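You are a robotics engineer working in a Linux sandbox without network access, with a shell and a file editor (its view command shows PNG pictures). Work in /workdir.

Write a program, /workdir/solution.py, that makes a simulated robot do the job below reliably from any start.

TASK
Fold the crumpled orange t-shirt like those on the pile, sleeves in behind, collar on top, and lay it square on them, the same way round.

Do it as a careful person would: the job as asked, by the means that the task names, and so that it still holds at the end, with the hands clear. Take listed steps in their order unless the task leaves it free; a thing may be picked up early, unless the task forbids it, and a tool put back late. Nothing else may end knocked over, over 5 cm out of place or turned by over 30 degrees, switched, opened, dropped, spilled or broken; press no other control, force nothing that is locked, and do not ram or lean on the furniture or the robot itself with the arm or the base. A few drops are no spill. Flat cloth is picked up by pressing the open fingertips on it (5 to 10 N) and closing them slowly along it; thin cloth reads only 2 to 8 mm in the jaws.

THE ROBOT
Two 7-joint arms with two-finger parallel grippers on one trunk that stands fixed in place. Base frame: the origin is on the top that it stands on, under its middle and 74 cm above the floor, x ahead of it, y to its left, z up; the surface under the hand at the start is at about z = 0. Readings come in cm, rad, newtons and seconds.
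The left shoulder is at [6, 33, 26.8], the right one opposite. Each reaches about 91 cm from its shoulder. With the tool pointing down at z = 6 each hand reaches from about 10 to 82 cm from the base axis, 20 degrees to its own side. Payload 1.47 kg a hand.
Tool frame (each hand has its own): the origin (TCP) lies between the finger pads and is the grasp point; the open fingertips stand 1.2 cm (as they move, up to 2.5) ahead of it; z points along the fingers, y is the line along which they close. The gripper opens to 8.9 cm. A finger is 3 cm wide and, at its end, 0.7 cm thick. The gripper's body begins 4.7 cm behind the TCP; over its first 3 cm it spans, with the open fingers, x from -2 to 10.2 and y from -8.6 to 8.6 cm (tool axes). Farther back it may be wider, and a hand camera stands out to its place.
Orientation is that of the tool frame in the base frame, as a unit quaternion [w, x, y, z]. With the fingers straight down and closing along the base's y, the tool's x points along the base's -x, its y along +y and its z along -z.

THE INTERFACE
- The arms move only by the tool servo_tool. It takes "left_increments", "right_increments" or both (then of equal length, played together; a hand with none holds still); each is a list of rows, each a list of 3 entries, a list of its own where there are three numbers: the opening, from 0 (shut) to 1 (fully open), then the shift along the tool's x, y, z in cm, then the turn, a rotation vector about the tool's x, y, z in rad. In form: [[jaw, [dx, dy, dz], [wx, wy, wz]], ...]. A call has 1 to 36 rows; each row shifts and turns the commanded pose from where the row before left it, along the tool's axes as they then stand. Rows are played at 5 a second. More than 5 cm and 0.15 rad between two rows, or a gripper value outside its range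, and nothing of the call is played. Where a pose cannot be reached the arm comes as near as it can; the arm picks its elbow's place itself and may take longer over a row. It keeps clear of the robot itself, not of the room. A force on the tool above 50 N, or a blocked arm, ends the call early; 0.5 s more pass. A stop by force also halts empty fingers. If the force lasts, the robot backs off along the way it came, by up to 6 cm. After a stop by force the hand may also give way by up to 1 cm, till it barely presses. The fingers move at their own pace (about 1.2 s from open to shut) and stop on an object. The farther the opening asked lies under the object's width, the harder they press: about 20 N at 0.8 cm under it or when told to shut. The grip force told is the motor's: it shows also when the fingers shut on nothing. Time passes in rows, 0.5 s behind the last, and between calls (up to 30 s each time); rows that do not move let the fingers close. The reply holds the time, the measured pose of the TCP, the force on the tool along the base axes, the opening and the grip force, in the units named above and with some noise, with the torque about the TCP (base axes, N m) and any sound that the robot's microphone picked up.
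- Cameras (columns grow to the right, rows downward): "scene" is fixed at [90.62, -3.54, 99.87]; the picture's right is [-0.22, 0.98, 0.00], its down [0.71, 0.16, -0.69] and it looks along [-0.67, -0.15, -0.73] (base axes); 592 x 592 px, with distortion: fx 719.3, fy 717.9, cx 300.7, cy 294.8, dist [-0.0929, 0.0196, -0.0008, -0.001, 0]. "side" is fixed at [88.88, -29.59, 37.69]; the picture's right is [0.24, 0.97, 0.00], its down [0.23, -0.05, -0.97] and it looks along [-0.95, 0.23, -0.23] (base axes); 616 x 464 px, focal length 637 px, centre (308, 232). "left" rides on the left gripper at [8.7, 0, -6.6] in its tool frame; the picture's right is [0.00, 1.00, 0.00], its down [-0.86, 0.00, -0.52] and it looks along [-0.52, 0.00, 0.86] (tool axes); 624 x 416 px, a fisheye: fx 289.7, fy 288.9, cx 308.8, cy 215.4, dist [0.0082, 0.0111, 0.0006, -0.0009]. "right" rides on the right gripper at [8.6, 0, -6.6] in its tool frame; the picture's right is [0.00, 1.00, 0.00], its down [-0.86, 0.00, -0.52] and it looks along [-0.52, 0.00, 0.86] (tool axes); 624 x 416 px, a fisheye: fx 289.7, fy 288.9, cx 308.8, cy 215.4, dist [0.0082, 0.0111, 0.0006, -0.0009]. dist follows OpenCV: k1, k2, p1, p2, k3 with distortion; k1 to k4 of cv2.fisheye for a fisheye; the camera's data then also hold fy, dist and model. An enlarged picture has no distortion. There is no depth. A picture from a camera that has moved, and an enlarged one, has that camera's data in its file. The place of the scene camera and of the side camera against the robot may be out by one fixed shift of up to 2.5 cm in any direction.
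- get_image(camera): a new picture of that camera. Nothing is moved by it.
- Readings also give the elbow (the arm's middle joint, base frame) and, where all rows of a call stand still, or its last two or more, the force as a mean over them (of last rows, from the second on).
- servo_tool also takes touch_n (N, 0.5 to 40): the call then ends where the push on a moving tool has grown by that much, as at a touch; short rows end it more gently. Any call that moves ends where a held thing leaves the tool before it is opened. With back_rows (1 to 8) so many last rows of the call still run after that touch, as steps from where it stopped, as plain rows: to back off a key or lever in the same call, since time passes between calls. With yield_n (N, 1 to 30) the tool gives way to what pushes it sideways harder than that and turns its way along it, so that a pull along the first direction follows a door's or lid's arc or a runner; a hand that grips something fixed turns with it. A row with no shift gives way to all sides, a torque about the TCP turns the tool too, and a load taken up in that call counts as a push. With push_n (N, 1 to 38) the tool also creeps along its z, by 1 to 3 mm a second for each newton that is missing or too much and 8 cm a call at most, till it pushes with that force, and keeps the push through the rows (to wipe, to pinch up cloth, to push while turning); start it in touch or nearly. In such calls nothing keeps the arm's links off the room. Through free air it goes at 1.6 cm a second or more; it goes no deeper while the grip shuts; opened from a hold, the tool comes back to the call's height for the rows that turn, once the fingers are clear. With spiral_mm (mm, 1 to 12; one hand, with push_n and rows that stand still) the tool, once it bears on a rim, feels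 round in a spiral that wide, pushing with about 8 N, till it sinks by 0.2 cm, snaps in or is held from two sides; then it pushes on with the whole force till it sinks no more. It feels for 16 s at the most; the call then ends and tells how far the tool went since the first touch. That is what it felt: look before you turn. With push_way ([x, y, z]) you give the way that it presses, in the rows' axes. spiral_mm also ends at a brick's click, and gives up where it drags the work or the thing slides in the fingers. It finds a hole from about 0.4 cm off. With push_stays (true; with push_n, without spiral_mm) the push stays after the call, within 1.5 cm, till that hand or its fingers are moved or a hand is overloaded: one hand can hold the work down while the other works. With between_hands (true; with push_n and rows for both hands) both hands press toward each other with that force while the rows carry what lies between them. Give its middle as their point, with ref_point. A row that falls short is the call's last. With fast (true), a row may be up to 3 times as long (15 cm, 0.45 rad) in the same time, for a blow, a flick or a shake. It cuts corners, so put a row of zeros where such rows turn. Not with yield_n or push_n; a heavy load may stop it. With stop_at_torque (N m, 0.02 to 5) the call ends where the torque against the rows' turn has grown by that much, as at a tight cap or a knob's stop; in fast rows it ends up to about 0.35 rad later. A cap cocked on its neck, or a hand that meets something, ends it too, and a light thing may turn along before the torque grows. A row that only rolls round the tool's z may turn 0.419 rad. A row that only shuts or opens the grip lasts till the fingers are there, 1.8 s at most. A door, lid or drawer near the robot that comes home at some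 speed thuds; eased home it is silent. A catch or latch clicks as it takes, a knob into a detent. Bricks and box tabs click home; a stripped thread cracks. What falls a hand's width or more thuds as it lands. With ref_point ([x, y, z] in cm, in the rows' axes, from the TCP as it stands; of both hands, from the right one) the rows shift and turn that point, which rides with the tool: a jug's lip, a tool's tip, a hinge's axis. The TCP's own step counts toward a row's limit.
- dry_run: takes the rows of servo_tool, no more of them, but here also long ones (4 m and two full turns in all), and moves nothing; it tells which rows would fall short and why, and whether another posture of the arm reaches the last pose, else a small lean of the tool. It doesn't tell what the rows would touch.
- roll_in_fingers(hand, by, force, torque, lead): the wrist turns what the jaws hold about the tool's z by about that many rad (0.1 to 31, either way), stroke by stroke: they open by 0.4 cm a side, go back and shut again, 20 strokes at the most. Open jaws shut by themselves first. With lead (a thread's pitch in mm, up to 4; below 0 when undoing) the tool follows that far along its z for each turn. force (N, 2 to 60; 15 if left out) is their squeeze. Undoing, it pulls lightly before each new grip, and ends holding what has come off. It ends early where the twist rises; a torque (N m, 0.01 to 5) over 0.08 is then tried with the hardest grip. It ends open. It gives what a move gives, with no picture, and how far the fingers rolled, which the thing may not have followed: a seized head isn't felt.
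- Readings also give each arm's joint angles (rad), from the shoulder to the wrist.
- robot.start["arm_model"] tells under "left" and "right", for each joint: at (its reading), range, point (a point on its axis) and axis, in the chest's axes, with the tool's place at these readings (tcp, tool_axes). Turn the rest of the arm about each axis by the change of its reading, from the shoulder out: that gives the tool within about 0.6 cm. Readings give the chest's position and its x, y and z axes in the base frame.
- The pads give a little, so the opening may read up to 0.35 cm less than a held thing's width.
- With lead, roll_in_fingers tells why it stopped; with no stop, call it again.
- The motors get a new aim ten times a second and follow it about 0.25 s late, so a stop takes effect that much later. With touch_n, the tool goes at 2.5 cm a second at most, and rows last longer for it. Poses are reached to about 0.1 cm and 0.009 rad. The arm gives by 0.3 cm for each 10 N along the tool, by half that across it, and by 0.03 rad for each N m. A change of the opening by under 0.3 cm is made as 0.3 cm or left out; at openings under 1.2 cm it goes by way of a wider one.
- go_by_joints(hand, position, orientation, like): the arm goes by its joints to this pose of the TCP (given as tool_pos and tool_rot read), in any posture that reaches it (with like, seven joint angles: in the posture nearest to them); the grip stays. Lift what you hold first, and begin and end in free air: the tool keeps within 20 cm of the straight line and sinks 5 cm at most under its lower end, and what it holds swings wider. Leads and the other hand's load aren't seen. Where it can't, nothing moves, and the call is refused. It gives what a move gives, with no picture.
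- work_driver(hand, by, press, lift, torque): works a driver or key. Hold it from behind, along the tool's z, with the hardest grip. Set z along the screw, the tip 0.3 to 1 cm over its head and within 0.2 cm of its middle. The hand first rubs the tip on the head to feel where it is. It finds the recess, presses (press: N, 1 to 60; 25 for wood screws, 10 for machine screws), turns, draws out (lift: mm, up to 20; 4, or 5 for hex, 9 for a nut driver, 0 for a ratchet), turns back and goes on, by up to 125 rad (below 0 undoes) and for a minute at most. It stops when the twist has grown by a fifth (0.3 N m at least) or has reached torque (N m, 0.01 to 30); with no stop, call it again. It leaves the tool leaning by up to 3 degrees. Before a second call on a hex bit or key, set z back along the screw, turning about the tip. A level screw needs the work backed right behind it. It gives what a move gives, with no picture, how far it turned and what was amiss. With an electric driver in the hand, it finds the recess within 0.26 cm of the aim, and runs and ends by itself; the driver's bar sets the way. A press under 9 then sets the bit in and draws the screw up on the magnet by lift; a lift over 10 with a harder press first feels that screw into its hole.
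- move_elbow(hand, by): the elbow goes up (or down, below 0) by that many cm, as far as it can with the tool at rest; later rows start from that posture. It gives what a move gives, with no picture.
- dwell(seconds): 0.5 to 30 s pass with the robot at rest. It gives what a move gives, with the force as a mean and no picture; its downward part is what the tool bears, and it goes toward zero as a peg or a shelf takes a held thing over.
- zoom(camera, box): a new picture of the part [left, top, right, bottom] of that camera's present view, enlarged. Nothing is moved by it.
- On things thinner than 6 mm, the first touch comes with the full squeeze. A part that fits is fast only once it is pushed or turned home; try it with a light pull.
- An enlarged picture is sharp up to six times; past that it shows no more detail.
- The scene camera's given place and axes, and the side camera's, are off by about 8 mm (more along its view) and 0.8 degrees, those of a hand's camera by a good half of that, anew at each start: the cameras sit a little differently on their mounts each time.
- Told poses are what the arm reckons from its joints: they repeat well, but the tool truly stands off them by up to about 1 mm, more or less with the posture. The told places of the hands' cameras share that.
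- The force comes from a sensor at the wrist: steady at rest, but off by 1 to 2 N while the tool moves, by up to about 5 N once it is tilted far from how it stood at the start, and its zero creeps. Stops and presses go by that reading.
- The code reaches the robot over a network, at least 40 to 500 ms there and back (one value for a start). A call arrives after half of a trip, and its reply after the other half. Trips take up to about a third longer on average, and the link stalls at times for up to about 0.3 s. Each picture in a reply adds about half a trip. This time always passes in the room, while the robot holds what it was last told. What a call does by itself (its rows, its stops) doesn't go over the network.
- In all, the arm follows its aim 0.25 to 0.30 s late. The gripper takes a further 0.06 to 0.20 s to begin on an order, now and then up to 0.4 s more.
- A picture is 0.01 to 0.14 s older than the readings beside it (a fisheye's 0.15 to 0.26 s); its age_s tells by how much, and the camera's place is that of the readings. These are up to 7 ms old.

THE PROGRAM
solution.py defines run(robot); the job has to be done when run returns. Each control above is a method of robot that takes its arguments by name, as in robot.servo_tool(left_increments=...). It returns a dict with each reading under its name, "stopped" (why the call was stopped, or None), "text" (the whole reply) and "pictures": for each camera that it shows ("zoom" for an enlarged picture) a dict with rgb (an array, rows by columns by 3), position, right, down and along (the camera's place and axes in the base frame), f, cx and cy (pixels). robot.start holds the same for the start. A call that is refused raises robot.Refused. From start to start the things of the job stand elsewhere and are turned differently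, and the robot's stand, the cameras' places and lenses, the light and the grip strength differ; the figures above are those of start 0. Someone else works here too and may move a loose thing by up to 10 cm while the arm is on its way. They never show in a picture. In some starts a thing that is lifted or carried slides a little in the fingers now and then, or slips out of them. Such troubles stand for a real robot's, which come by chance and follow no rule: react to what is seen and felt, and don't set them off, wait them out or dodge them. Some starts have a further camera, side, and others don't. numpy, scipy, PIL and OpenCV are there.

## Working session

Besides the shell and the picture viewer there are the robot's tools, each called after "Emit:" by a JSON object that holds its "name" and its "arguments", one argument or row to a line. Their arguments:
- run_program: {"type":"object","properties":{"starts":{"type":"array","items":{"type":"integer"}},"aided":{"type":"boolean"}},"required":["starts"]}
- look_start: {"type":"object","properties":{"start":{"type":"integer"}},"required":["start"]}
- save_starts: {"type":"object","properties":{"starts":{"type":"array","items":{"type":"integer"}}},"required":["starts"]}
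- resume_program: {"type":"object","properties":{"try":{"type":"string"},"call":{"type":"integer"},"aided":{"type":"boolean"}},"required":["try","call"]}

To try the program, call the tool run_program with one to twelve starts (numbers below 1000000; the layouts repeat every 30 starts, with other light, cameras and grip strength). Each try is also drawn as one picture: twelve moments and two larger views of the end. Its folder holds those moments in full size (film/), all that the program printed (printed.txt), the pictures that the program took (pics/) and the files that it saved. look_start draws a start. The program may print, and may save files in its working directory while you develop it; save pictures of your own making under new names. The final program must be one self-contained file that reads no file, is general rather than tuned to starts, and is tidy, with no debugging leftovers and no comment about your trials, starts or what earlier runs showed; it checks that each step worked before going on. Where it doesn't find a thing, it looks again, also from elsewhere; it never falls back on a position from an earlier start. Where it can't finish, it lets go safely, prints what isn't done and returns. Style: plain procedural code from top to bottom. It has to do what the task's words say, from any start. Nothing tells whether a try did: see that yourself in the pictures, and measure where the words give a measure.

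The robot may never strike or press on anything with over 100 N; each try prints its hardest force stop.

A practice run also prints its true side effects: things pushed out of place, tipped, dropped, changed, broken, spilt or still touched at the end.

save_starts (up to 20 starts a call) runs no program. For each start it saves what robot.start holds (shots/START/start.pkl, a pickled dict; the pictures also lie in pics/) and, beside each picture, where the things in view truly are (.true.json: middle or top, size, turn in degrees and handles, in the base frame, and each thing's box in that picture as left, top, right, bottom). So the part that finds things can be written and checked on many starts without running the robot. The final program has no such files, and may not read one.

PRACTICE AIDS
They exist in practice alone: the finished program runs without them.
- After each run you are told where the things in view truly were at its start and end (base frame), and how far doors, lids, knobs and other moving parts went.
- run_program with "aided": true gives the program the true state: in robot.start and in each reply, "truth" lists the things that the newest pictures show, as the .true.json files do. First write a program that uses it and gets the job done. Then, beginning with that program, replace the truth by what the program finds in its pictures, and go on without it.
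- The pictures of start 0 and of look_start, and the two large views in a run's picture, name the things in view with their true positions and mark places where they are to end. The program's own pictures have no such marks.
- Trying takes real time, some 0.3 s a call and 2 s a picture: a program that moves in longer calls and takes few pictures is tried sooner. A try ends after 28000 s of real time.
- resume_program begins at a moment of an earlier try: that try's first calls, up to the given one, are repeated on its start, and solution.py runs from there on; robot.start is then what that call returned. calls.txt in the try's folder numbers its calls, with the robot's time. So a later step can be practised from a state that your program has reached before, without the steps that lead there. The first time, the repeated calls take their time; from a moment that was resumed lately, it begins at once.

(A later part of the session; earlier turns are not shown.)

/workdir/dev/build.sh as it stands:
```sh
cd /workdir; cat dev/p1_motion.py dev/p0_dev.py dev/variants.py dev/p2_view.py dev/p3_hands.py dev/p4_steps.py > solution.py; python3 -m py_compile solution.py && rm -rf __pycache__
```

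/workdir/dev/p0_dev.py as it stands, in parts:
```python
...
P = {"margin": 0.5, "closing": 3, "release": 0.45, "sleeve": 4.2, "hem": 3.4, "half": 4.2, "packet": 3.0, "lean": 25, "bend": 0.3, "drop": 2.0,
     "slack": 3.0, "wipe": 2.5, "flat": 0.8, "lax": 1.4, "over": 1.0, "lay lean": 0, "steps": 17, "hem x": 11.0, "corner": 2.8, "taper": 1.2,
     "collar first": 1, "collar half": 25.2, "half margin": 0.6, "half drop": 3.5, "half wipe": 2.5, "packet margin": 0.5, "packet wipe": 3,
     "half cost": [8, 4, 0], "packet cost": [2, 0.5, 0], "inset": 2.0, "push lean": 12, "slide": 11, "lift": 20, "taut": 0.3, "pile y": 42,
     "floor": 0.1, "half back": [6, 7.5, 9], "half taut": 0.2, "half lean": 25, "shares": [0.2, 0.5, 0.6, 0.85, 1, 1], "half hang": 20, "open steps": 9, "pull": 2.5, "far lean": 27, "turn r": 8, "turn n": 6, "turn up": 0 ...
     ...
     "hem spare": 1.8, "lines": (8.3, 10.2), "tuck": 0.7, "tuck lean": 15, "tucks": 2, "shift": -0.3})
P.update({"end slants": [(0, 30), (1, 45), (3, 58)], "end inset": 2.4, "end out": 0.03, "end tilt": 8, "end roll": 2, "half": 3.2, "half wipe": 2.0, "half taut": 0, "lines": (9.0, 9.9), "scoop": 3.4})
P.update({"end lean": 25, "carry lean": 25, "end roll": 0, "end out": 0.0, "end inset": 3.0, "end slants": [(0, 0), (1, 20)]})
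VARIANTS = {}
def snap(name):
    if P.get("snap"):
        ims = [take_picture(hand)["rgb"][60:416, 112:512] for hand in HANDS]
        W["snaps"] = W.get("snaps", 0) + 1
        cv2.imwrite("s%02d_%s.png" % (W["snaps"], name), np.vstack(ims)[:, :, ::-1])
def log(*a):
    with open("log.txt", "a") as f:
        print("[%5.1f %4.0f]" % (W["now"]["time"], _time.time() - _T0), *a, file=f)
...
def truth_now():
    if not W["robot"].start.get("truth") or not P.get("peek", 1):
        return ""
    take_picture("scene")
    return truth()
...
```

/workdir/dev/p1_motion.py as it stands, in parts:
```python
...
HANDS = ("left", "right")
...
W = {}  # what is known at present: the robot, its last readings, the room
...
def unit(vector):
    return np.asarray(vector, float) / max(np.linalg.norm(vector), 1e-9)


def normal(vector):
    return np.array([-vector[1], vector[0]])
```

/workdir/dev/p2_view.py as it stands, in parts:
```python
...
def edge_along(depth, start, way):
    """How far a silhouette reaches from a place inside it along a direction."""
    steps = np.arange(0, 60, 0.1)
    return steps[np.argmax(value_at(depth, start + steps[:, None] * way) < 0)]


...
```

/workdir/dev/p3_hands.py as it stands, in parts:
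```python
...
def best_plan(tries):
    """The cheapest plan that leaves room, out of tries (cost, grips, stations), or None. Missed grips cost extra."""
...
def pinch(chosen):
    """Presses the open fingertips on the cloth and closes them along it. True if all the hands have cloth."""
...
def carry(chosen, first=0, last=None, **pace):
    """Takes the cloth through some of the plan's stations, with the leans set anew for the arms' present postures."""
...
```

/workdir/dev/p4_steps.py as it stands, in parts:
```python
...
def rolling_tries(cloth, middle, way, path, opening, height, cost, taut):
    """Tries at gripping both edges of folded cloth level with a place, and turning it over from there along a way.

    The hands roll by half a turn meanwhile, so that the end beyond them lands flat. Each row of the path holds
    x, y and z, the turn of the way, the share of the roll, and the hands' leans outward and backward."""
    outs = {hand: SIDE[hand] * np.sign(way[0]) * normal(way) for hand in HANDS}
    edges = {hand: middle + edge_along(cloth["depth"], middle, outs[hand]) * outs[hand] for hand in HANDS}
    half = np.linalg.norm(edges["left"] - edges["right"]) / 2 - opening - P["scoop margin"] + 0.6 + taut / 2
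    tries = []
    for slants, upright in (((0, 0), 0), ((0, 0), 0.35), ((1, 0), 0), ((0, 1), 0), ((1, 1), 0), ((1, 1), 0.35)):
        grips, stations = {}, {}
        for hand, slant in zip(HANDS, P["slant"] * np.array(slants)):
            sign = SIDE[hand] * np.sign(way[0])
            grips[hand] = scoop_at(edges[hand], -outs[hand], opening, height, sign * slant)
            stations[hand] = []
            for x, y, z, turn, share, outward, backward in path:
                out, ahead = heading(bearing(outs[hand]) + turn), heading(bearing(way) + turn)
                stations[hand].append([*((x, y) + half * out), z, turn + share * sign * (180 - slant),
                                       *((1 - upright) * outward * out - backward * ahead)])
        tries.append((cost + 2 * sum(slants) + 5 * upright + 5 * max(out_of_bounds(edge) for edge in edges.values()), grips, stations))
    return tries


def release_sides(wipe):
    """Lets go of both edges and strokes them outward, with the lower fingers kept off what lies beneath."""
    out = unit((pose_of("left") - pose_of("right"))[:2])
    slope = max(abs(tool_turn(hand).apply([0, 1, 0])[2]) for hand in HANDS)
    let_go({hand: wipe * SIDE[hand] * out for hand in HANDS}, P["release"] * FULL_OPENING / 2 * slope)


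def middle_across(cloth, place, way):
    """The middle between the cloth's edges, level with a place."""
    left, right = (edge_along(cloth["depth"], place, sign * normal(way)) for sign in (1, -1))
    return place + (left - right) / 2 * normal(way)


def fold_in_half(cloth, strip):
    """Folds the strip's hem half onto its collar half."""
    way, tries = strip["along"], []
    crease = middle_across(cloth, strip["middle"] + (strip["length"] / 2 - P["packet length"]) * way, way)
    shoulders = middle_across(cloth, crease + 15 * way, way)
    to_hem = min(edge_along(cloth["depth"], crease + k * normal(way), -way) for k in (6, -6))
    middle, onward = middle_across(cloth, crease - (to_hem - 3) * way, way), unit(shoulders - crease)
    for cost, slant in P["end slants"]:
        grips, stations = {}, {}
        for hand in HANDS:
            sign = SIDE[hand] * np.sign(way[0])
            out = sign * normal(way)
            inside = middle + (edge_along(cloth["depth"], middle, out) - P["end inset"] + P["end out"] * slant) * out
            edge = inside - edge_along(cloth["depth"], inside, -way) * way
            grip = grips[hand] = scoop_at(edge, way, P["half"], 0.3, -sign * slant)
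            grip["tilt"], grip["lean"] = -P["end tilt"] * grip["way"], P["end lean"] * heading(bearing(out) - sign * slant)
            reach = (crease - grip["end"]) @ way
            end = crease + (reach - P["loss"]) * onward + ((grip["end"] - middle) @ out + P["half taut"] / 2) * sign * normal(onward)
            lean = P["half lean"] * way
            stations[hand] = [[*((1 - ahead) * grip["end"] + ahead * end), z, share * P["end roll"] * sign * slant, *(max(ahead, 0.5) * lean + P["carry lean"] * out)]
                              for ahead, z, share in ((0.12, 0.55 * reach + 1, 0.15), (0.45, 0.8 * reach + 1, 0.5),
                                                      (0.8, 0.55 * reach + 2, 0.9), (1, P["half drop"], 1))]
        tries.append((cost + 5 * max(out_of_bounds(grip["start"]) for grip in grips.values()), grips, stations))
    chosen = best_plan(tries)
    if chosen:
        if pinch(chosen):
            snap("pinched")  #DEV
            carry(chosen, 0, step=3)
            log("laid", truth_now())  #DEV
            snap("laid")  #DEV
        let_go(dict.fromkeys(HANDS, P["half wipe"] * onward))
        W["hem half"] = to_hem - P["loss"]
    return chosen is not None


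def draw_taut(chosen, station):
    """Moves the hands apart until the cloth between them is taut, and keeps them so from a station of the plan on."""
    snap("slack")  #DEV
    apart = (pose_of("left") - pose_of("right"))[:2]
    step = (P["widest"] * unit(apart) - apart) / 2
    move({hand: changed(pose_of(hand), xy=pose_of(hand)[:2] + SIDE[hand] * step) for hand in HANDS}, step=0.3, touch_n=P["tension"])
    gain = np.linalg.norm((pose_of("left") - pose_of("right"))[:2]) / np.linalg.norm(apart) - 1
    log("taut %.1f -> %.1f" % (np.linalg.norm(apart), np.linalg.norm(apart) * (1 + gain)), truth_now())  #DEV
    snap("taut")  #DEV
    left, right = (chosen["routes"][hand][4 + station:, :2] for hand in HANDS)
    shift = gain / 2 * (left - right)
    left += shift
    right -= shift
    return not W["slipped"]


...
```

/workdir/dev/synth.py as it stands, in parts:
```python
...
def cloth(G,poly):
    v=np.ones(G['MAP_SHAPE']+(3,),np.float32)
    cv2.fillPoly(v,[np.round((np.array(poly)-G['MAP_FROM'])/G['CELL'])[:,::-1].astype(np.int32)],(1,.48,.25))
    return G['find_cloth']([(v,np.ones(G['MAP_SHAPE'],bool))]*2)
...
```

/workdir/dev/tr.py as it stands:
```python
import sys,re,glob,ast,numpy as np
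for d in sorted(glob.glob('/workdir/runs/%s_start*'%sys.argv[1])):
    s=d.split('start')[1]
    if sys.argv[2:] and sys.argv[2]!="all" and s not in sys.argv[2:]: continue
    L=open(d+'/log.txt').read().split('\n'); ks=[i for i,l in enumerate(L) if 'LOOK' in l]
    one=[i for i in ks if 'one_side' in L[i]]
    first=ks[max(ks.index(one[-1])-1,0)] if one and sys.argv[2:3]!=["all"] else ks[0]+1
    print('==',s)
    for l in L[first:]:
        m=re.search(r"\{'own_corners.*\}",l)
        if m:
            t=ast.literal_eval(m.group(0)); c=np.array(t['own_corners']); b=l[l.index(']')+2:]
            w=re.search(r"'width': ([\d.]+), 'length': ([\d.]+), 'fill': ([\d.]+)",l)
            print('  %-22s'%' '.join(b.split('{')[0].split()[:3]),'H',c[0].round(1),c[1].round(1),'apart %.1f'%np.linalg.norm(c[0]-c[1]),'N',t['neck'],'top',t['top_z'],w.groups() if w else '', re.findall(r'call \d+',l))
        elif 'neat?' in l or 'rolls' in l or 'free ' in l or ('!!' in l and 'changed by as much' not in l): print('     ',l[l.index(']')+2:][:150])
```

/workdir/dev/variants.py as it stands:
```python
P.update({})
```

View /workdir/dev/a.png

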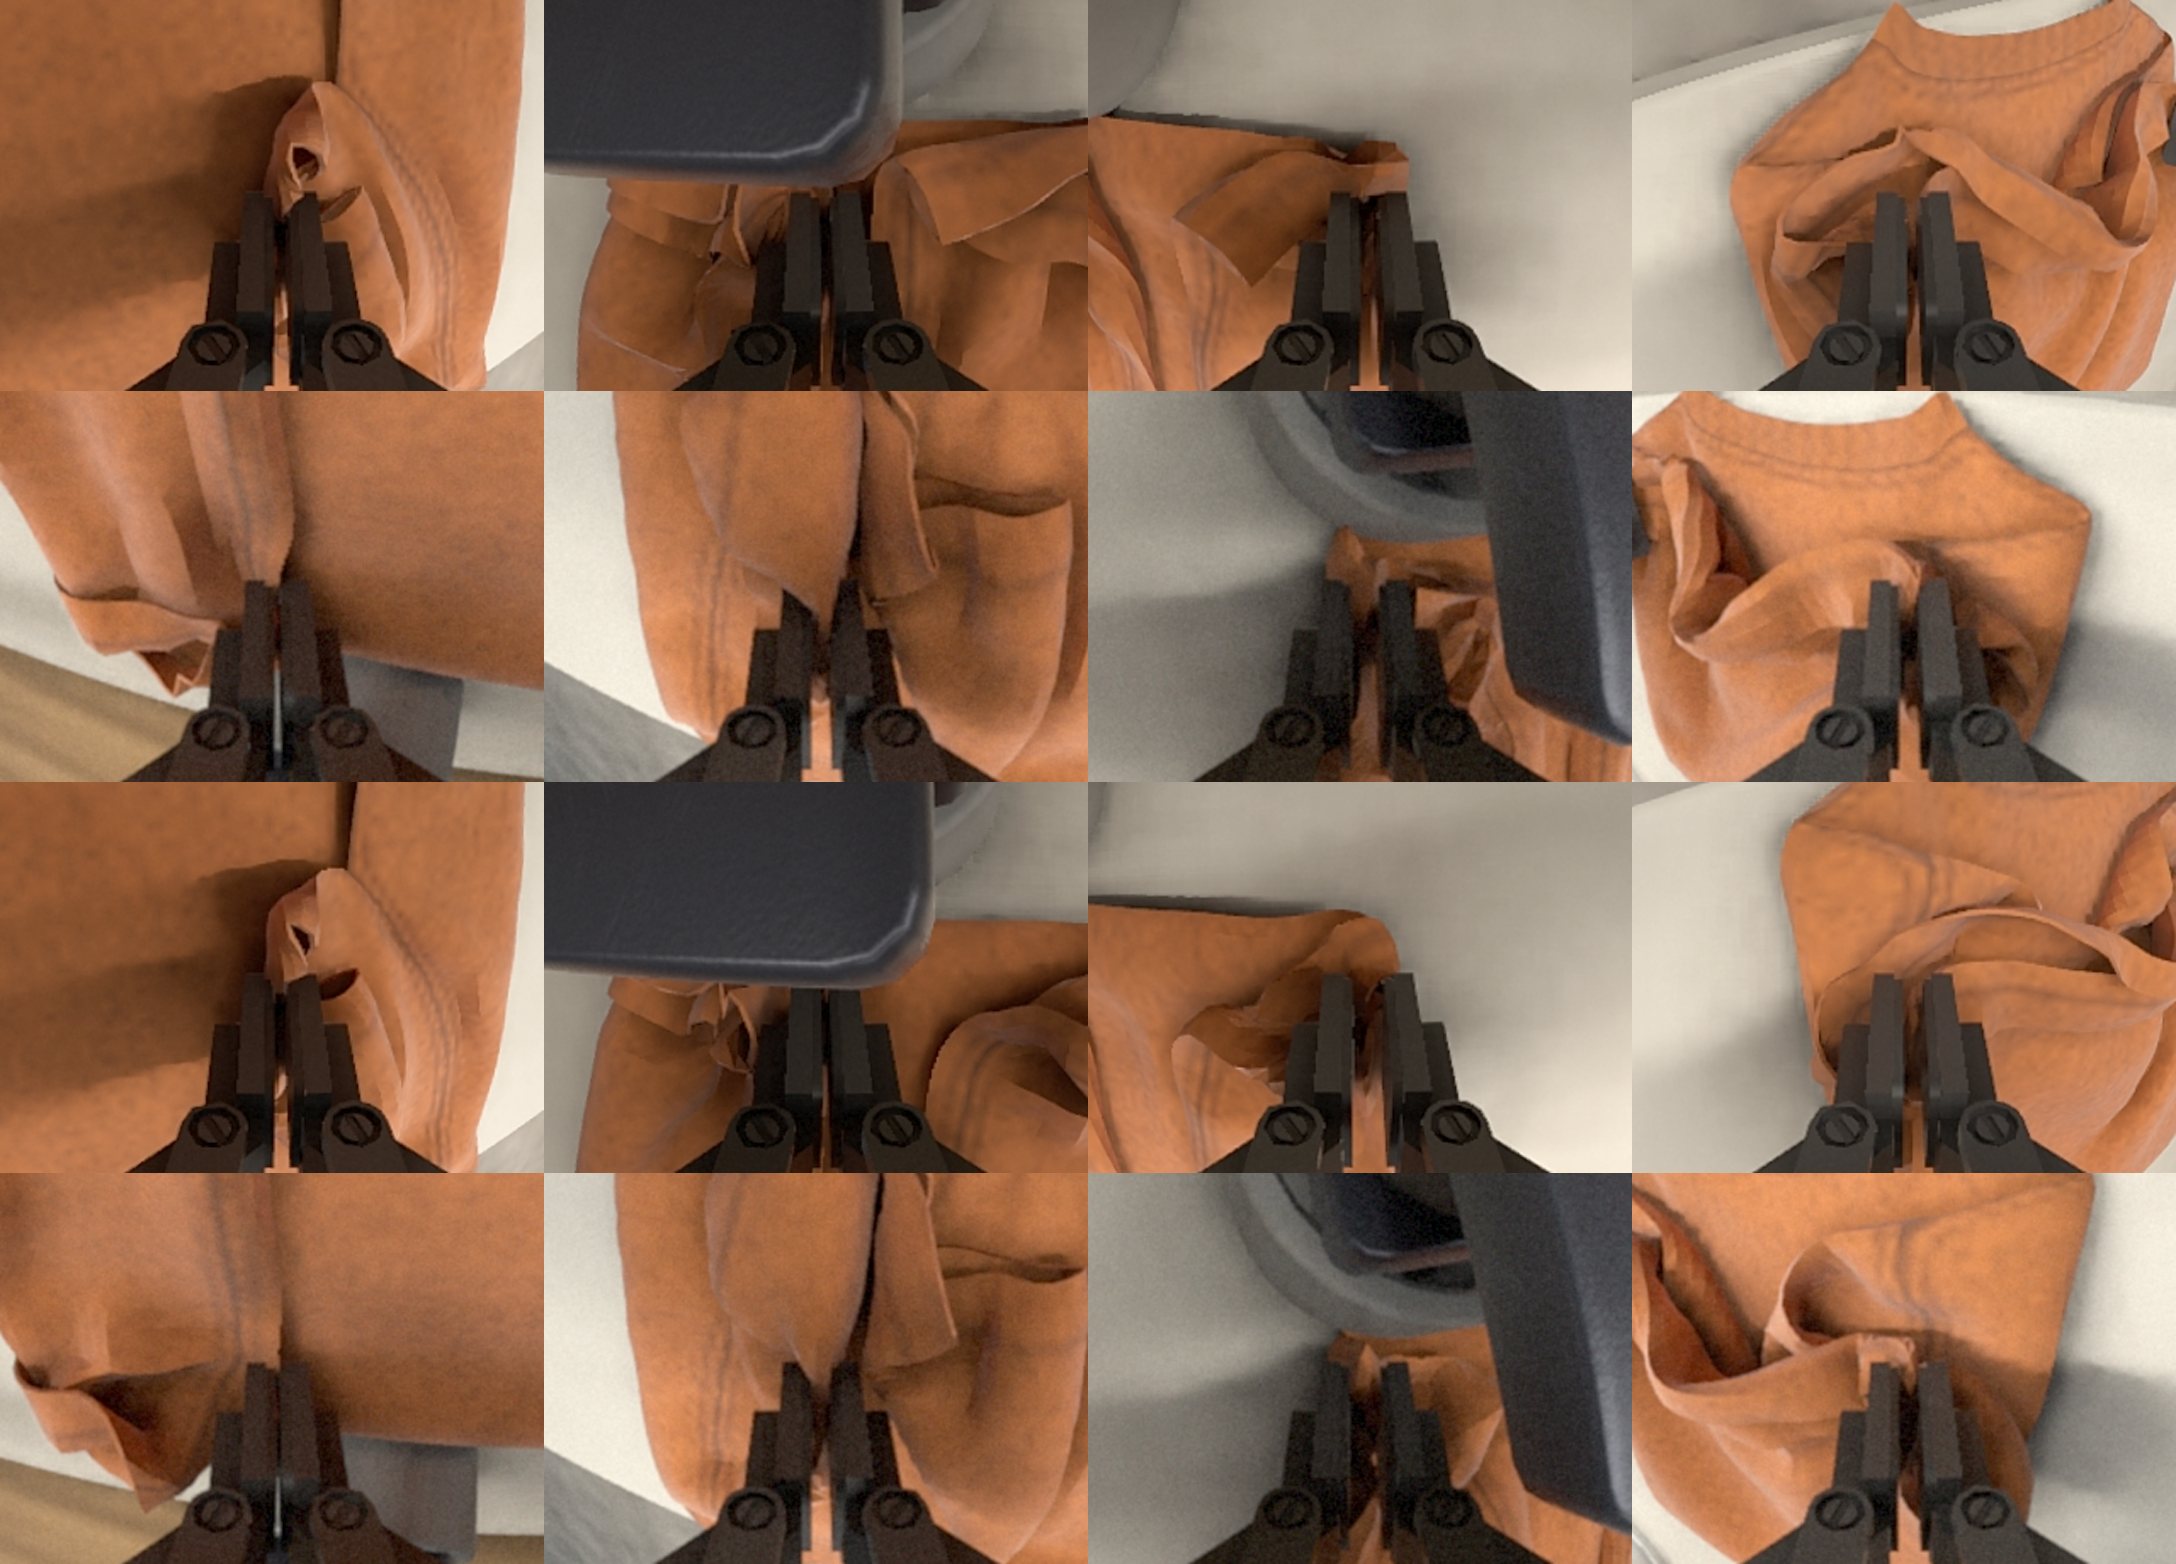

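```bash
cd /workdir; cp dev/p3_036.py dev/p3_hands.py
python3 - <<'E'
p='/workdir/dev/p4_steps.py'; s=open(p).read()
a=s.index('def fold_in_half'); b=s.index('def draw_taut')
new='''def fold_in_half(cloth, strip):
    """Folds the strip's hem half onto its collar half."""
    way, tries = strip["along"], []
    crease = middle_across(cloth, strip["middle"] + (strip["length"] / 2 - P["packet length"]) * way, way)
    shoulders = middle_across(cloth, crease + 15 * way, way)
    to_hem = min(edge_along(cloth["depth"], crease + k * normal(way), -way) for k in (6, -6))
    for spare in P["half back"]:
        reach = to_hem - spare
        start = middle_across(cloth, crease - reach * way, way)
        end = crease + (reach - P["half loss"]) * unit(shoulders - crease)
        path = [(*((1 - ahead) * start + ahead * end), up * reach + z, 0, share, outward, -forward, narrow)
                for ahead, up, z, share, outward, forward, narrow in P["half path"]]
        tries += rolling_tries(cloth, start, way, path, P["half"], 0.3, spare, P["half taut"])
    chosen = best_plan(tries)
    if chosen:
        log("  rolls", [(chosen["routes"][hand][-1, 3] - chosen["routes"][hand][3, 3]).round() for hand in HANDS], [chosen["routes"][hand][3:, 4:6].round().tolist() for hand in HANDS])  #DEV
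        if pinch(chosen):
            snap("pinched")  #DEV
            carry(chosen, 0, 2, step=3)
            snap("up")  #DEV
            log("up", truth_now())  #DEV
            carry(chosen, 2, step=3)
            log("laid", truth_now())  #DEV
            snap("laid")  #DEV
        release_sides(P["half wipe"])
        W["hem half"] = to_hem - P["loss"]
    return chosen is not None


'''
s=s[:a]+new+s[b:]
s=s.replace('''            for x, y, z, turn, share, outward, backward in path:
''','''            for x, y, z, turn, share, outward, backward, *narrow in path:
''').replace('''stations[hand].append([*((x, y) + half * out), z,''','''stations[hand].append([*((x, y) + (half - sum(narrow)) * out), z,''')
open(p,'w').write(s)
p='/workdir/dev/p0_dev.py'; s=open(p).read()
a=s.index('P.update({"end slants"'); b=s.index('VARIANTS = {}')
s=s[:a]+'''PITCH = [(0.12, 0.55, 1, 0, 15, 15, 0), (0.45, 0.8, 1, 0, 15, 35, 0), (0.8, 0.55, 2, 0, 15, 45, 0), (1, 0, 3.5, 0, 15, 48, 0)]
DRAG = [(0.12, 0.55, 1, 0.15, 28, 0, 0), (0.45, 0.8, 1, 0.5, 28, 0, 0), (0.8, 0.55, 2, 0.9, 45, -10, 3), (0.96, 0, 8.5, 1, 48, -10, 3.5), (1, 0, 3.5, 1, 48, -10, 0)]
P.update({"half path": PITCH, "half loss": 3.0, "half taut": 0, "half wipe": 0.3, "lines": (8.6, 10.2)})
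'''+s[b:]
open(p,'w').write(s)
E
sh dev/build.sh
PP='{}' python3 dev/synth.py h A32 A42 B53 B63 2>&1 | cut -c1-230; PP='{"half path":G["DRAG"],"half loss":1}' python3 dev/synth.py h A42 B58 2>&1 | cut -c1-230; cat dev/state.py
```

```text
A32 (np.float64(-45.0), np.float64(20.5))
  hem [ 5.7 -1.3] along [ 1.   -0.08]
        plan ['left', 'right'] room 1.0 cost 7.3 it3 bend 9.3 Rjoints 1.2@3 Rself 1.0@3 Rwalls 2.0@1 tilts [7, 27]
        plan ['left', 'right'] room 1.0 cost 8.0 it7 bend 9.0 Rjoints 1.5@7 Rself 1.0@3 tilts [11, 26]
        plan ['left', 'right'] room 1.0 cost 8.9 it3 bend 8.7 Rjoints 1.1@3 Rself 1.0@3 Rwalls 1.1@4 tilts [8, 27]
        plan ['left', 'right'] room 1.5 cost 8.4 it5 bend 9.9 Rjoints 1.5@3 Rself 1.5@3 tilts [11, 26]
        plan ['left', 'right'] room 1.0 cost 9.5 it3 bend 11.8 Ljoints 1.7@3 Lmast 1.8@2 Rjoints 1.2@3 Rself 1.0@3 Rwalls 2.0@1 tilts [15, 27]
        plan ['left', 'right'] room 0.3 cost 11.8 it6 bend 20.1 Rjoints 1.5@3 Rself 0.3@3 Rmast 0.3@2 tilts [10, 19]
        plan ['left', 'right'] room 1.1 cost 9.7 it8 bend 8.5 Rjoints 1.6@3 Rself 1.1@3 tilts [11, 26]
        plan ['left', 'right'] room 1.0 cost 10.7 it8 bend 16.1 Rjoints 1.6@3 Rself 1.0@3 tilts [21, 26]
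        plan ['left', 'right'] room -0.2 cost 13.4 it6 bend 16.7 Rjoints 1.7@3 Rself -0.2@3 Rmast 0.0@2 tilts [11, 21]
        plan ['left', 'right'] room 1.8 cost 9.1 it8 bend 10.4 Rjoints 2.1@3 Rself 1.8@3 tilts [7, 25]
        plan ['left', 'right'] room 1.5 cost 10.0 it5 bend 9.0 Rjoints 1.5@3 Rself 1.5@3 tilts [10, 25]
        rolls [np.float64(0.0), np.float64(0.0)] [[[9.0, 14.0], [14.0, 15.0], [36.0, 14.0], [47.0, 9.0], [49.0, 6.0]], [[26.0, -17.0], [26.0, -13.0], [34.0, -18.0], [44.0, -15.0], [47.0, -11.0]]]
   half0 True open cpu 34.7 sim 16.2 miss 0.0 q6 0.40 q3 0.7
        plan ['left', 'right'] room 1.5 cost 6.1 it8 bend 9.1 Rjoints 1.8@3 Rself 1.5@3 tilts [7, 24]
        plan ['left', 'right'] room 1.9 cost 6.4 it8 bend 10.0 Rjoints 2.1@3 Rself 1.9@3 tilts [7, 24]
        plan ['left', 'right'] room 1.6 cost 7.7 it8 bend 8.3 Rjoints 1.9@3 Rself 1.6@3 tilts [7, 25]
        plan ['left', 'right'] room 2.0 cost 7.0 it8 bend 8.9 Rjoints 2.1@3 Rself 2.0@3 tilts [6, 21]
        plan ['left', 'right'] room 1.5 cost 8.4 it8 bend 13.0 Rjoints 1.8@3 Rself 1.5@3 tilts [14, 24]
        plan ['left', 'right'] room -0.0 cost 13.0 it7 bend 25.2 Rjoints 1.9@3 Rself 0.3@3 Rmast -0.0@2 tilts [7, 23]
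        rolls [np.float64(0.0), np.float64(0.0)] [[[8.0, 14.0], [16.0, 12.0], [35.0, 12.0], [47.0, 8.0], [49.0, 5.0]], [[24.0, -16.0], [23.0, -16.0], [33.0, -14.0], [44.0, -11.0], [48.0, -5.0]]]
   half3 True open cpu 14.3 sim 16.0 miss 0.0 q6 0.38 q3 0.6
A42 (np.float64(-45.0), np.float64(30.5))
  hem [5.7 0. ] along [1. 0.]
        plan ['left', 'right'] room 2.0 cost 4.8 it8 bend 3.3 Rself 2.0@3 tilts [19, 22]
        plan ['left', 'right'] room 2.2 cost 5.3 it7 bend 3.1 Rself 2.2@3 tilts [18, 21]
        rolls [np.float64(0.0), np.float64(0.0)] [[[20.0, 14.0], [20.0, 11.0], [35.0, 14.0], [45.0, 11.0], [48.0, 7.0]], [[23.0, -15.0], [20.0, -10.0], [34.0, -12.0], [44.0, -10.0], [50.0, -8.0]]]
   half0 True open cpu 2.2 sim 16.0 miss 0.0 q6 0.61 q3 0.5
        plan ['left', 'right'] room 2.3 cost 4.0 it2 bend 3.9  tilts [13, 17]
        rolls [np.float64(0.0), np.float64(0.0)] [[[14.0, 14.0], [18.0, 15.0], [35.0, 15.0], [46.0, 11.0], [48.0, 8.0]], [[17.0, -15.0], [17.0, -18.0], [35.0, -15.0], [46.0, -11.0], [48.0, -7.0]]]
   half3 True open cpu 0.7 sim 16.0 miss 0.0 q6 0.52 q3 0.6
B53 (np.float64(-45.0), np.float64(22.45))
  hem [52.  -3.1] along [-1.  0.]
        plan ['left', 'right'] room 2.5 cost 5.6 it8 bend 14.6  tilts [21, 39]
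        plan ['left', 'right'] room 1.0 cost 7.5 it2 bend 2.6 Ljoints 1.0@3 Lwalls 1.9@3 Rjoints 1.1@3 Rwalls 1.8@3 tilts [12, 11]
        plan ['left', 'right'] room 0.5 cost 9.8 it1 bend 1.9 Ljoints 0.5@3 Lwalls 1.6@3 Rjoints 0.6@3 Rself 1.3@7 Rwalls 1.5@3 tilts [14, 14]
        plan ['left', 'right'] room 1.4 cost 7.9 it2 bend 3.4 Ljoints 1.7@3 Rjoints 1.4@3 tilts [9, 9]
        rolls [np.float64(0.0), np.float64(0.0)] [[[-21.0, 14.0], [-9.0, 10.0], [-34.0, 10.0], [-30.0, 5.0], [-10.0, 9.0]], [[-39.0, -14.0], [-23.0, 12.0], [-28.0, -5.0], [-30.0, 8.0], [-16.0, 12.0]]]
   half0 True open cpu 9.0 sim 19.2 miss 0.0 q6 0.28 q3 2.6
        plan ['left', 'right'] room 1.2 cost 7.0 it4 bend 9.8 Ljoints 2.0@5 Lmast 1.4@7 Rjoints 1.2@3 Rself 1.8@7 Rmast 1.4@7 tilts [5, 10]
        plan ['left', 'right'] room 1.0 cost 8.2 it4 bend 12.1 Ljoints 1.9@5 Lmast 1.3@7 Rjoints 1.8@3 Rself 1.0@7 Rmast 1.2@7 Rtable 2.0@7 = 2.1@1 tilts [2, 2]
        plan ['left', 'right'] room 0.9 cost 9.1 it8 bend 8.2 Ljoints 1.5@7 Lself 1.8@7 Lmast 0.9@7 Rjoints 1.9@3 Rself 2.1@7 Rmast 1.3@7 tilts [5, 6]
        plan ['left', 'right'] room 0.7 cost 10.4 it3 bend 15.1 Ljoints 0.7@3 Lwalls 1.7@3 Rself 0.8@7 Rmast 0.9@7 Rtable 1.9@7 tilts [12, 2]
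        plan ['left', 'right'] room 0.1 cost 11.5 it2 bend 11.5 Lreach 0.7@1 Lself 0.1@7 Lmast 1.5@7 Lwalls 0.5@3 Rjoints 2.0@3 Rself 1.0@7 Rmast 0.5@7 tilts [16, 6]
        plan ['left', 'right'] room 0.0 cost 11.5 it3 bend 9.2 Ljoints 0.0@4 Lmast 1.0@7 Rjoints 1.2@2 Rself 0.2@7 Rmast 1.7@7 Rwalls 0.2@3 Rtable 1.7@7 tilts [5, 15]
        plan ['left', 'right'] room 1.1 cost 10.1 it4 bend 12.2 Ljoints 1.1@7 Lmast 1.9@7 Rjoints 1.1@3 Rmast 1.5@7 Rtable 1.1@7 tilts [22, 10]
        plan ['left', 'right'] room -0.3 cost 12.2 it1 bend 3.1 Ljoints 1.8@7 Lself 1.5@7 Lmast 0.7@7 Lwalls 0.3@3 Rjoints 0.2@3 Rself -0.3@7 Rmast 1.6@7 Rtable 1.3@7 tilts [11, 2]
        plan ['left', 'right'] room 0.6 cost 11.4 it3 bend 12.7 Ljoints 0.7@5 Lmast 1.5@7 Rjoints 0.6@5 Rself 0.7@5 Rmast 0.7@7 Rwalls 0.7@3 tilts [2, 13]
        plan ['left', 'right'] room 1.8 cost 8.3 it8 bend 3.4 Rjoints 1.8@3 Rwalls 2.1@3 tilts [0, 7]
        rolls [np.float64(0.0), np.float64(0.0)] [[[-5.0, 14.0], [-4.0, 18.0], [-24.0, 20.0], [-15.0, 7.0], [-38.0, 17.0]], [[-10.0, -14.0], [-4.0, 3.0], [-28.0, 24.0], [-14.0, 10.0], [-47.0, 8.0]]]
        plan carry 1.4 it0 bend 0.0 Lmast 1.4@3 Rself 1.7@3 Rmast 1.4@3
        plan carry 1.4 it0 bend 0.0 Lmast 1.4@1 Rself 1.7@1 Rmast 1.4@1
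        plan release 1.5 it1 bend 1.7 Lmast 1.5@1 Rself 1.6@0 Rmast 1.5@0
   half3 True open cpu 21.8 sim 17.0 miss 0.0 q6 0.17 q3 1.8
B63 (np.float64(-45.0), np.float64(21.2))
  hem [59.  -4.3] along [-1.  0.]
        plan ['left', 'right'] room 2.9 cost 3.0 it3 bend 4.8  tilts [7, 7]
        rolls [np.float64(0.0), np.float64(0.0)] [[[-7.0, 14.0], [-13.0, 10.0], [-33.0, 4.0], [-42.0, 15.0], [-33.0, 14.0]], [[-8.0, -14.0], [-15.0, -11.0], [-24.0, -8.0], [-43.0, 19.0], [-20.0, 18.0]]]
   half0 True open cpu 0.9 sim 16.2 miss 0.0 q6 0.32 q3 1.3
        plan ['left', 'right'] room 2.2 cost 4.2 it7 bend 3.9 Rjoints 2.2@3 tilts [0, 10]
        rolls [np.float64(0.0), np.float64(0.0)] [[[0.0, 14.0], [-15.0, 6.0], [-34.0, 7.0], [-40.0, 10.0], [-24.0, 5.0]], [[-10.0, -14.0], [-12.0, -9.0], [-30.0, -2.0], [-38.0, 12.0], [-16.0, 8.0]]]
   half3 True open cpu 1.4 sim 18.8 miss 0.0 q6 0.26 q3 0.9
A42 (np.float64(-45.0), np.float64(30.5))
  hem [5.7 0. ] along [1. 0.]
        plan ['left', 'right'] room 2.1 cost 4.7 it8 bend 3.6 Rself 2.1@3 tilts [19, 23]
        plan ['left', 'right'] room 2.2 cost 5.1 it7 bend 2.7  tilts [18, 22]
        rolls [np.float64(180.0), np.float64(-180.0)] [[[20.0, 14.0], [19.0, 2.0], [14.0, 25.0], [-10.0, 45.0], [-10.0, 48.0], [-10.0, 48.0]], [[23.0, -15.0], [18.0, -8.0], [12.0, -27.0], [-10.0, -45.0], [-10.0, -48.0], [-10.0, -4
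   half0 True open cpu 2.5 sim 20.0 miss 0.0 q6 0.60 q3 0.5
        plan ['left', 'right'] room 2.4 cost 3.8 it6 bend 3.6  tilts [13, 17]
        rolls [np.float64(180.0), np.float64(-180.0)] [[[14.0, 14.0], [18.0, 8.0], [9.0, 25.0], [-10.0, 45.0], [-10.0, 48.0], [-10.0, 48.0]], [[18.0, -15.0], [16.0, -8.0], [7.0, -28.0], [-10.0, -45.0], [-10.0, -48.0], [-10.0, -48.
   half3 True open cpu 1.3 sim 20.0 miss 0.0 q6 0.55 q3 0.7
B58 (np.float64(-40.5), np.float64(26.2))
  hem [54.8  0. ] along [-1.  0.]
        plan ['left', 'right'] room 0.1 cost 9.2 it2 bend 8.3 Ljoints 0.4@3 Lwalls 0.7@3 Rjoints 0.1@3 Rwalls 0.2@3 tilts [21, 19]
        plan ['left', 'right'] room -0.5 cost 10.5 it1 bend 3.4 Ljoints 1.2@3 Lwalls -0.5@3 Rjoints 1.7@3 Rself 0.9@6 Rwalls -0.3@3 tilts [12, 13]
        plan ['left', 'right'] room -0.3 cost 11.5 it1 bend 3.2 Ljoints 0.5@3 Lwalls -0.3@3 Rjoints 2.1@3 Rself 0.8@8 Rwalls -0.1@3 tilts [16, 18]
        plan ['left', 'right'] room 0.4 cost 10.8 it3 bend 14.5 Ljoints 0.8@3 Lwalls 1.7@3 Rjoints 0.4@3 Rwalls 1.2@3 tilts [17, 15]
        plan ['left', 'right'] room -0.9 cost 12.8 it1 bend 2.2 Ljoints -0.9@2 Lwalls 1.4@1 Rjoints 1.5@3 Rself 1.1@7 Rwalls -0.1@3 tilts [13, 18]
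        plan ['left', 'right'] room -0.3 cost 12.1 it2 bend 7.7 Ljoints 1.1@3 Lwalls 1.0@3 Rjoints 2.0@2 Rwalls -0.3@0 tilts [23, 14]
        plan ['left', 'right'] room 0.0 cost 11.5 it2 bend 7.7 Ljoints 0.1@3 Lwalls 0.6@3 Rjoints 0.0@3 Rwalls 0.7@3 tilts [17, 18]
        plan ['left', 'right'] room -1.9 cost 15.3 it1 bend 1.5 Ljoints -1.9@2 Lwalls 1.9@1 Rjoints 1.6@3 Rself 1.0@6 Rwalls -0.3@3 tilts [13, 13]
        plan ['left', 'right'] room -0.3 cost 12.6 it1 bend 3.5 Ljoints 1.1@3 Lwalls -0.3@3 Rjoints 1.8@3 Rself 0.8@8 Rwalls 0.1@3 tilts [13, 16]
        plan ['left', 'right'] room 1.1 cost 10.7 it2 bend 12.5 Ljoints 1.1@3 Lwalls 1.9@3 Rjoints 1.3@3 Rwalls 2.1@3 tilts [11, 12]
        plan ['left', 'right'] room 0.4 cost 11.9 it2 bend 8.9 Ljoints 0.5@3 Lwalls 1.1@3 Rjoints 0.4@3 Rwalls 1.3@3 tilts [15, 16]
        plan ['left', 'right'] room -0.6 cost 13.6 it1 bend 1.5 Ljoints -0.6@2 Lwalls 1.3@1 Rjoints 1.6@3 Rself 1.3@7 Rwalls 0.7@3 tilts [7, 13]
        plan ['left', 'right'] room 0.6 cost 12.5 it3 bend 14.8 Ljoints 0.6@3 Lwalls 1.0@3 Rjoints 1.9@2 Rwalls 0.9@0 tilts [14, 14]
        plan ['left', 'right'] room 1.6 cost 10.1 it3 bend 4.7 Ljoints 1.7@2 Rjoints 1.6@2 tilts [13, 13]
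        plan ['left', 'right'] room 0.6 cost 13.3 it5 bend 9.8 Ljoints 2.0@2 Rjoints 1.0@2 Rself 1.6@7 Rwalls 2.0@0 = 0.6@0 tilts [14, 18]
        plan ['left', 'right'] room 2.2 cost 10.8 it5 bend 20.4 Ljoints 2.2@3 Rjoints 2.2@3 tilts [6, 6]
        plan ['left', 'right'] room 1.3 cost 11.5 it4 bend 8.1 Ljoints 1.3@3 Lwalls 1.9@3 Rjoints 1.7@3 Rself 2.0@8 Rwalls 2.2@3 tilts [11, 13]
        plan ['left', 'right'] room 2.6 cost 9.8 it7 bend 12.1  tilts [8, 15]
        plan ['left', 'right'] room 1.5 cost 12.0 it4 bend 12.4 Ljoints 1.5@3 Lwalls 1.9@3 Rjoints 1.7@3 tilts [11, 18]
        plan ['left', 'right'] room 0.0 cost 14.8 it1 bend 2.3 Ljoints 0.7@2 Lwalls 0.5@1 Rjoints 0.9@3 Rself 0.6@7 Rwalls 0.0@3 tilts [14, 20]
        rolls [np.float64(-155.0), np.float64(176.0)] [[[-1.0, 17.0], [0.0, 28.0], [0.0, 28.0], [10.0, 45.0], [20.0, 48.0], [20.0, 38.0]], [[-15.0, -14.0], [0.0, -34.0], [8.0, -37.0], [23.0, -40.0], [24.0, -29.0], [25.0, -19.0]]]
   half0 True open cpu 37.1 sim 23.4 miss 0.0 q6 0.32 q3 2.5
        plan ['left', 'right'] room 1.0 cost 6.7 it1 bend 3.3 Ljoints 1.0@3 Lwalls 1.8@3 Rjoints 1.2@3 Rwalls 1.9@3 tilts [12, 13]
        plan ['left', 'right'] room 1.7 cost 6.0 it1 bend 1.6 Ljoints 2.0@3 Lwalls 1.7@3 Rjoints 1.9@3 Rself 1.8@8 Rwalls 1.7@3 tilts [7, 7]
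        plan ['left', 'right'] room 0.9 cost 8.6 it3 bend 3.7 Ljoints 0.9@3 Lwalls 1.8@3 Rjoints 0.9@3 Rwalls 1.8@3 tilts [12, 12]
        plan ['left', 'right'] room 2.1 cost 6.1 it2 bend 1.9 Rjoints 2.1@3 tilts [7, 7]
        plan ['left', 'right'] room 1.9 cost 7.8 it8 bend 11.6 Rjoints 1.9@3 tilts [10, 14]
        plan ['left', 'right'] room 2.8 cost 5.9 it5 bend 9.0  tilts [17, 10]
        rolls [np.float64(-181.0), np.float64(155.0)] [[[-17.0, 15.0], [2.0, 34.0], [4.0, 31.0], [22.0, 44.0], [32.0, 46.0], [34.0, 39.0]], [[-4.0, -18.0], [-0.0, -31.0], [1.0, -30.0], [21.0, -45.0], [28.0, -41.0], [35.0, -38.0]]]
   half3 True open cpu 13.3 sim 24.0 miss 0.0 q6 0.29 q3 2.3
"""state.py TRY LOOKNO 'dict(...)' -> variants.py with the state at that look; prints the call to resume from."""
import sys,pickle,base64,numpy as np
d=f'/workdir/runs/{sys.argv[1]}'; W=pickle.load(open(f'{d}/state{int(sys.argv[2]):02d}.pkl','rb'))
W['call']-=2
open('/workdir/dev/variants.py','w').write("STATE = %r\nRESUME = %r\n"%(base64.b64encode(pickle.dumps(W,protocol=2)),eval(sys.argv[3]) if len(sys.argv)>3 else {}))
L=open(d+'/calls.txt').read().split('\n'); print('call',W['call'],W['stage'],[l for l in L if l and abs(int(l.split()[0])-W['call'])<3])
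```

```bash
cd /workdir; python3 dev/state.py 030_start15 11 '{"force":1,"keep":1,"steps":4,"lax":2,"snap":1,"stop":"halved","tag":"a37","claim":[{},{"half path":[(0.12, 0.55, 1, 0.15, 28, 0, 0), (0.45, 0.8, 1, 0.5, 28, 0, 0), (0.8, 0.55, 2, 0.9, 45, -10, 3), (0.96, 0, 8.5, 1, 48, -10, 3.5), (1, 0, 3.5, 1, 48, -10, 0)],"half loss":1}]}'; sh dev/build.sh
```

```text
call 81 open ['79 148.3 s servo_tool', '80 151.3 s go_by_joints', '81 152.5 s go_by_joints', '82 152.6 s get_image', '83 152.7 s get_image']
```

Emit:
{"name": "resume_program", "arguments": {
  "try": "030_start15",
  "call": 81,
  "aided": true
}}

```text
start 15: the program ran to its end; ended at 223 s after 50 calls; force stops 0; side effects: none; picture: runs/037_start15/film.png
truly, at the start (base frame, cm): orange t-shirt middle [18.7, 1.5, 2.6], its own corners (two of the hem, then the upper outer ends) [[23.3, 5.4, 0.6], [22.2, 0.1, 0.2], [16.8, 4.4, 0.1], [23.2, -12.4, 0.7]], the middle of its top edge [16.0, -3.3, 0.2], 20% lying open; folded orange t-shirt middle [30.7, 42.1, 3.1], turned 91.0 degrees; folded orange t-shirt middle [31.0, 41.7, 1.0], turned 89.0 degrees
truly, at the end (base frame, cm): orange t-shirt middle [37.0, -1.3, 1.4], its own corners (two of the hem, then the upper outer ends) [[45.3, -4.8, 3.3], [42.7, 4.0, 4.6], [36.5, 2.4, 1.7], [36.8, -6.5, 2.0]], the middle of its top edge [49.6, -2.6, 0.2], 27% lying open
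```

Emit:
{"name": "resume_program", "arguments": {
  "try": "030_start15",
  "call": 81,
  "aided": true
}}

```text
start 15: the program ran to its end; ended at 234 s after 50 calls; force stops 0; side effects: none; picture: runs/038_start15/film.png
truly, at the start (base frame, cm): orange t-shirt middle [18.7, 1.5, 2.6], its own corners (two of the hem, then the upper outer ends) [[23.3, 5.4, 0.6], [22.2, 0.1, 0.2], [16.8, 4.4, 0.1], [23.2, -12.4, 0.7]], the middle of its top edge [16.0, -3.3, 0.2], 20% lying open; folded orange t-shirt middle [30.7, 42.1, 3.1], turned 91.0 degrees; folded orange t-shirt middle [31.0, 41.7, 1.0], turned 89.0 degrees
truly, at the end (base frame, cm): orange t-shirt middle [36.2, -1.3, 1.5], its own corners (two of the hem, then the upper outer ends) [[38.8, -11.3, 1.7], [43.0, 6.7, 2.0], [35.7, 2.8, 1.2], [35.9, -6.9, 1.1]], the middle of its top edge [49.2, -3.6, 0.2], 28% lying open
```

```bash
cd /workdir; cat > dev/zs.py <<'E'
"""zs.py "RUN RUN" name name..: enlarged snapshots -> dev/b.png"""
import cv2,numpy as np,glob,sys
rows=[]
for r in sys.argv[1].split():
    ims=[]
    for k in sys.argv[2:]:
        im=cv2.imread(glob.glob('/workdir/runs/%s_*/s%02d*.png'%(r,int(k)))[0])
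        ims.append(np.vstack([cv2.resize(x[40:320,20:380],None,fx=1.2,fy=1.2,interpolation=cv2.INTER_CUBIC) for x in (im[:356],im[356:])]))
    rows.append(np.hstack(ims))
im=np.vstack(rows).astype(float); cv2.imwrite('/workdir/dev/b.png',np.clip(255*(im/255)**0.7,0,255).astype(np.uint8))
E
python3 dev/zs.py "037 038" 5 6 7; S=0.11 FROM=2 python3 dev/ex.py 037 038; grep -h claim runs/03[78]*/log.txt | cut -c1-80
```

```text
== 15
  laid                   H [  5.3 -17.2   0.2] [8.2 6.4 4.8] apart 24.2 N [49.8, -2.1, 0.2] top 5.2  []
  LOOK 2 one_side        H [  5.3 -17.2   0.2] [8.1 6.8 4.9] apart 24.6 N [49.7, -2.2, 0.2] top 5.3 ('31.5', '45.78', '0.83') ['call 98']
  laid                   H [ 7.9 -3.2  5.1] [8.1 6.7 4.9] apart 9.9 N [49.7, -2.3, 0.2] top 5.3  []
  LOOK 3 both_sides      H [ 8.8 -2.6  5.4] [8.7 8.3 4.9] apart 10.9 N [49.6, -2.4, 0.2] top 5.4 ('20.87', '45.61', '0.9') ['call 113']
        rolls [(0.0), (0.0)] [[[19.0, 13.0], [23.0, 12.0], [36.0, 11.0], [46.0, 9.0], [49.0, 7.0]], [[27.0, -17.0], [13.0, -11.0], [33.0
  up                     H [24.9 -2.3 16.3] [23.7  7.2 15.3] apart 9.6 N [49.4, -2.7, 0.2] top 16.8  []
  laid                   H [44.1 -5.8  4.4] [41.8  5.1  3.8] apart 11.2 N [49.6, -2.6, 0.2] top 5.6  []
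  LOOK 4 halved          H [45.3 -4.8  3.3] [42.7  4.   4.6] apart 9.3 N [49.6, -2.6, 0.2] top 5.8 ('20.65', '24.46', '0.92') ['call 131']
== 15
  laid                   H [  5.3 -17.1   0.2] [7.8 5.3 4. ] apart 22.9 N [49.7, -2.0, 0.2] top 4.7  []
  LOOK 2 one_side        H [  5.3 -17.1   0.2] [8.5 5.5 3.9] apart 23.1 N [49.7, -3.2, 0.2] top 4.8 ('30.91', '45.93', '0.84') ['call 98']
  laid                   H [ 7.5 -1.5  4.5] [8.4 5.3 3.9] apart 6.9 N [49.7, -3.2, 0.2] top 4.8  []
  LOOK 3 both_sides      H [ 7.2 -0.5  5.4] [8.9 7.4 3.9] apart 8.2 N [49.6, -3.2, 0.2] top 5.4 ('20.24', '45.86', '0.9') ['call 113']
        rolls [(179.0), (-178.0)] [[[20.0, 12.0], [27.0, 19.0], [15.0, 38.0], [-5.0, 46.0], [-5.0, 49.0], [-5.0, 49.0]], [[30.0, -18.0],
  up                     H [27.4 -8.3 12.6] [26.3  8.1 15.1] apart 16.6 N [49.2, -3.6, 0.2] top 16.8  []
  laid                   H [ 38.8 -11.3   1.7] [42.8  6.5  1.9] apart 18.2 N [49.2, -3.6, 0.2] top 6.2  []
  LOOK 4 halved          H [ 38.8 -11.3   1.7] [43.   6.7  2. ] apart 18.5 N [49.2, -3.6, 0.2] top 6.2 ('20.22', '25.68', '0.91') ['call 131']
[152.5    0] claimed 0 {}
[152.5    1] claim 0 [Errno 17] File exists: '/tmp/claim_a37_0'
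[152.5    1] claimed 1 {'half path': [(0.12, 0.55, 1, 0.15, 28, 0, 0), (0.45, 0.
```

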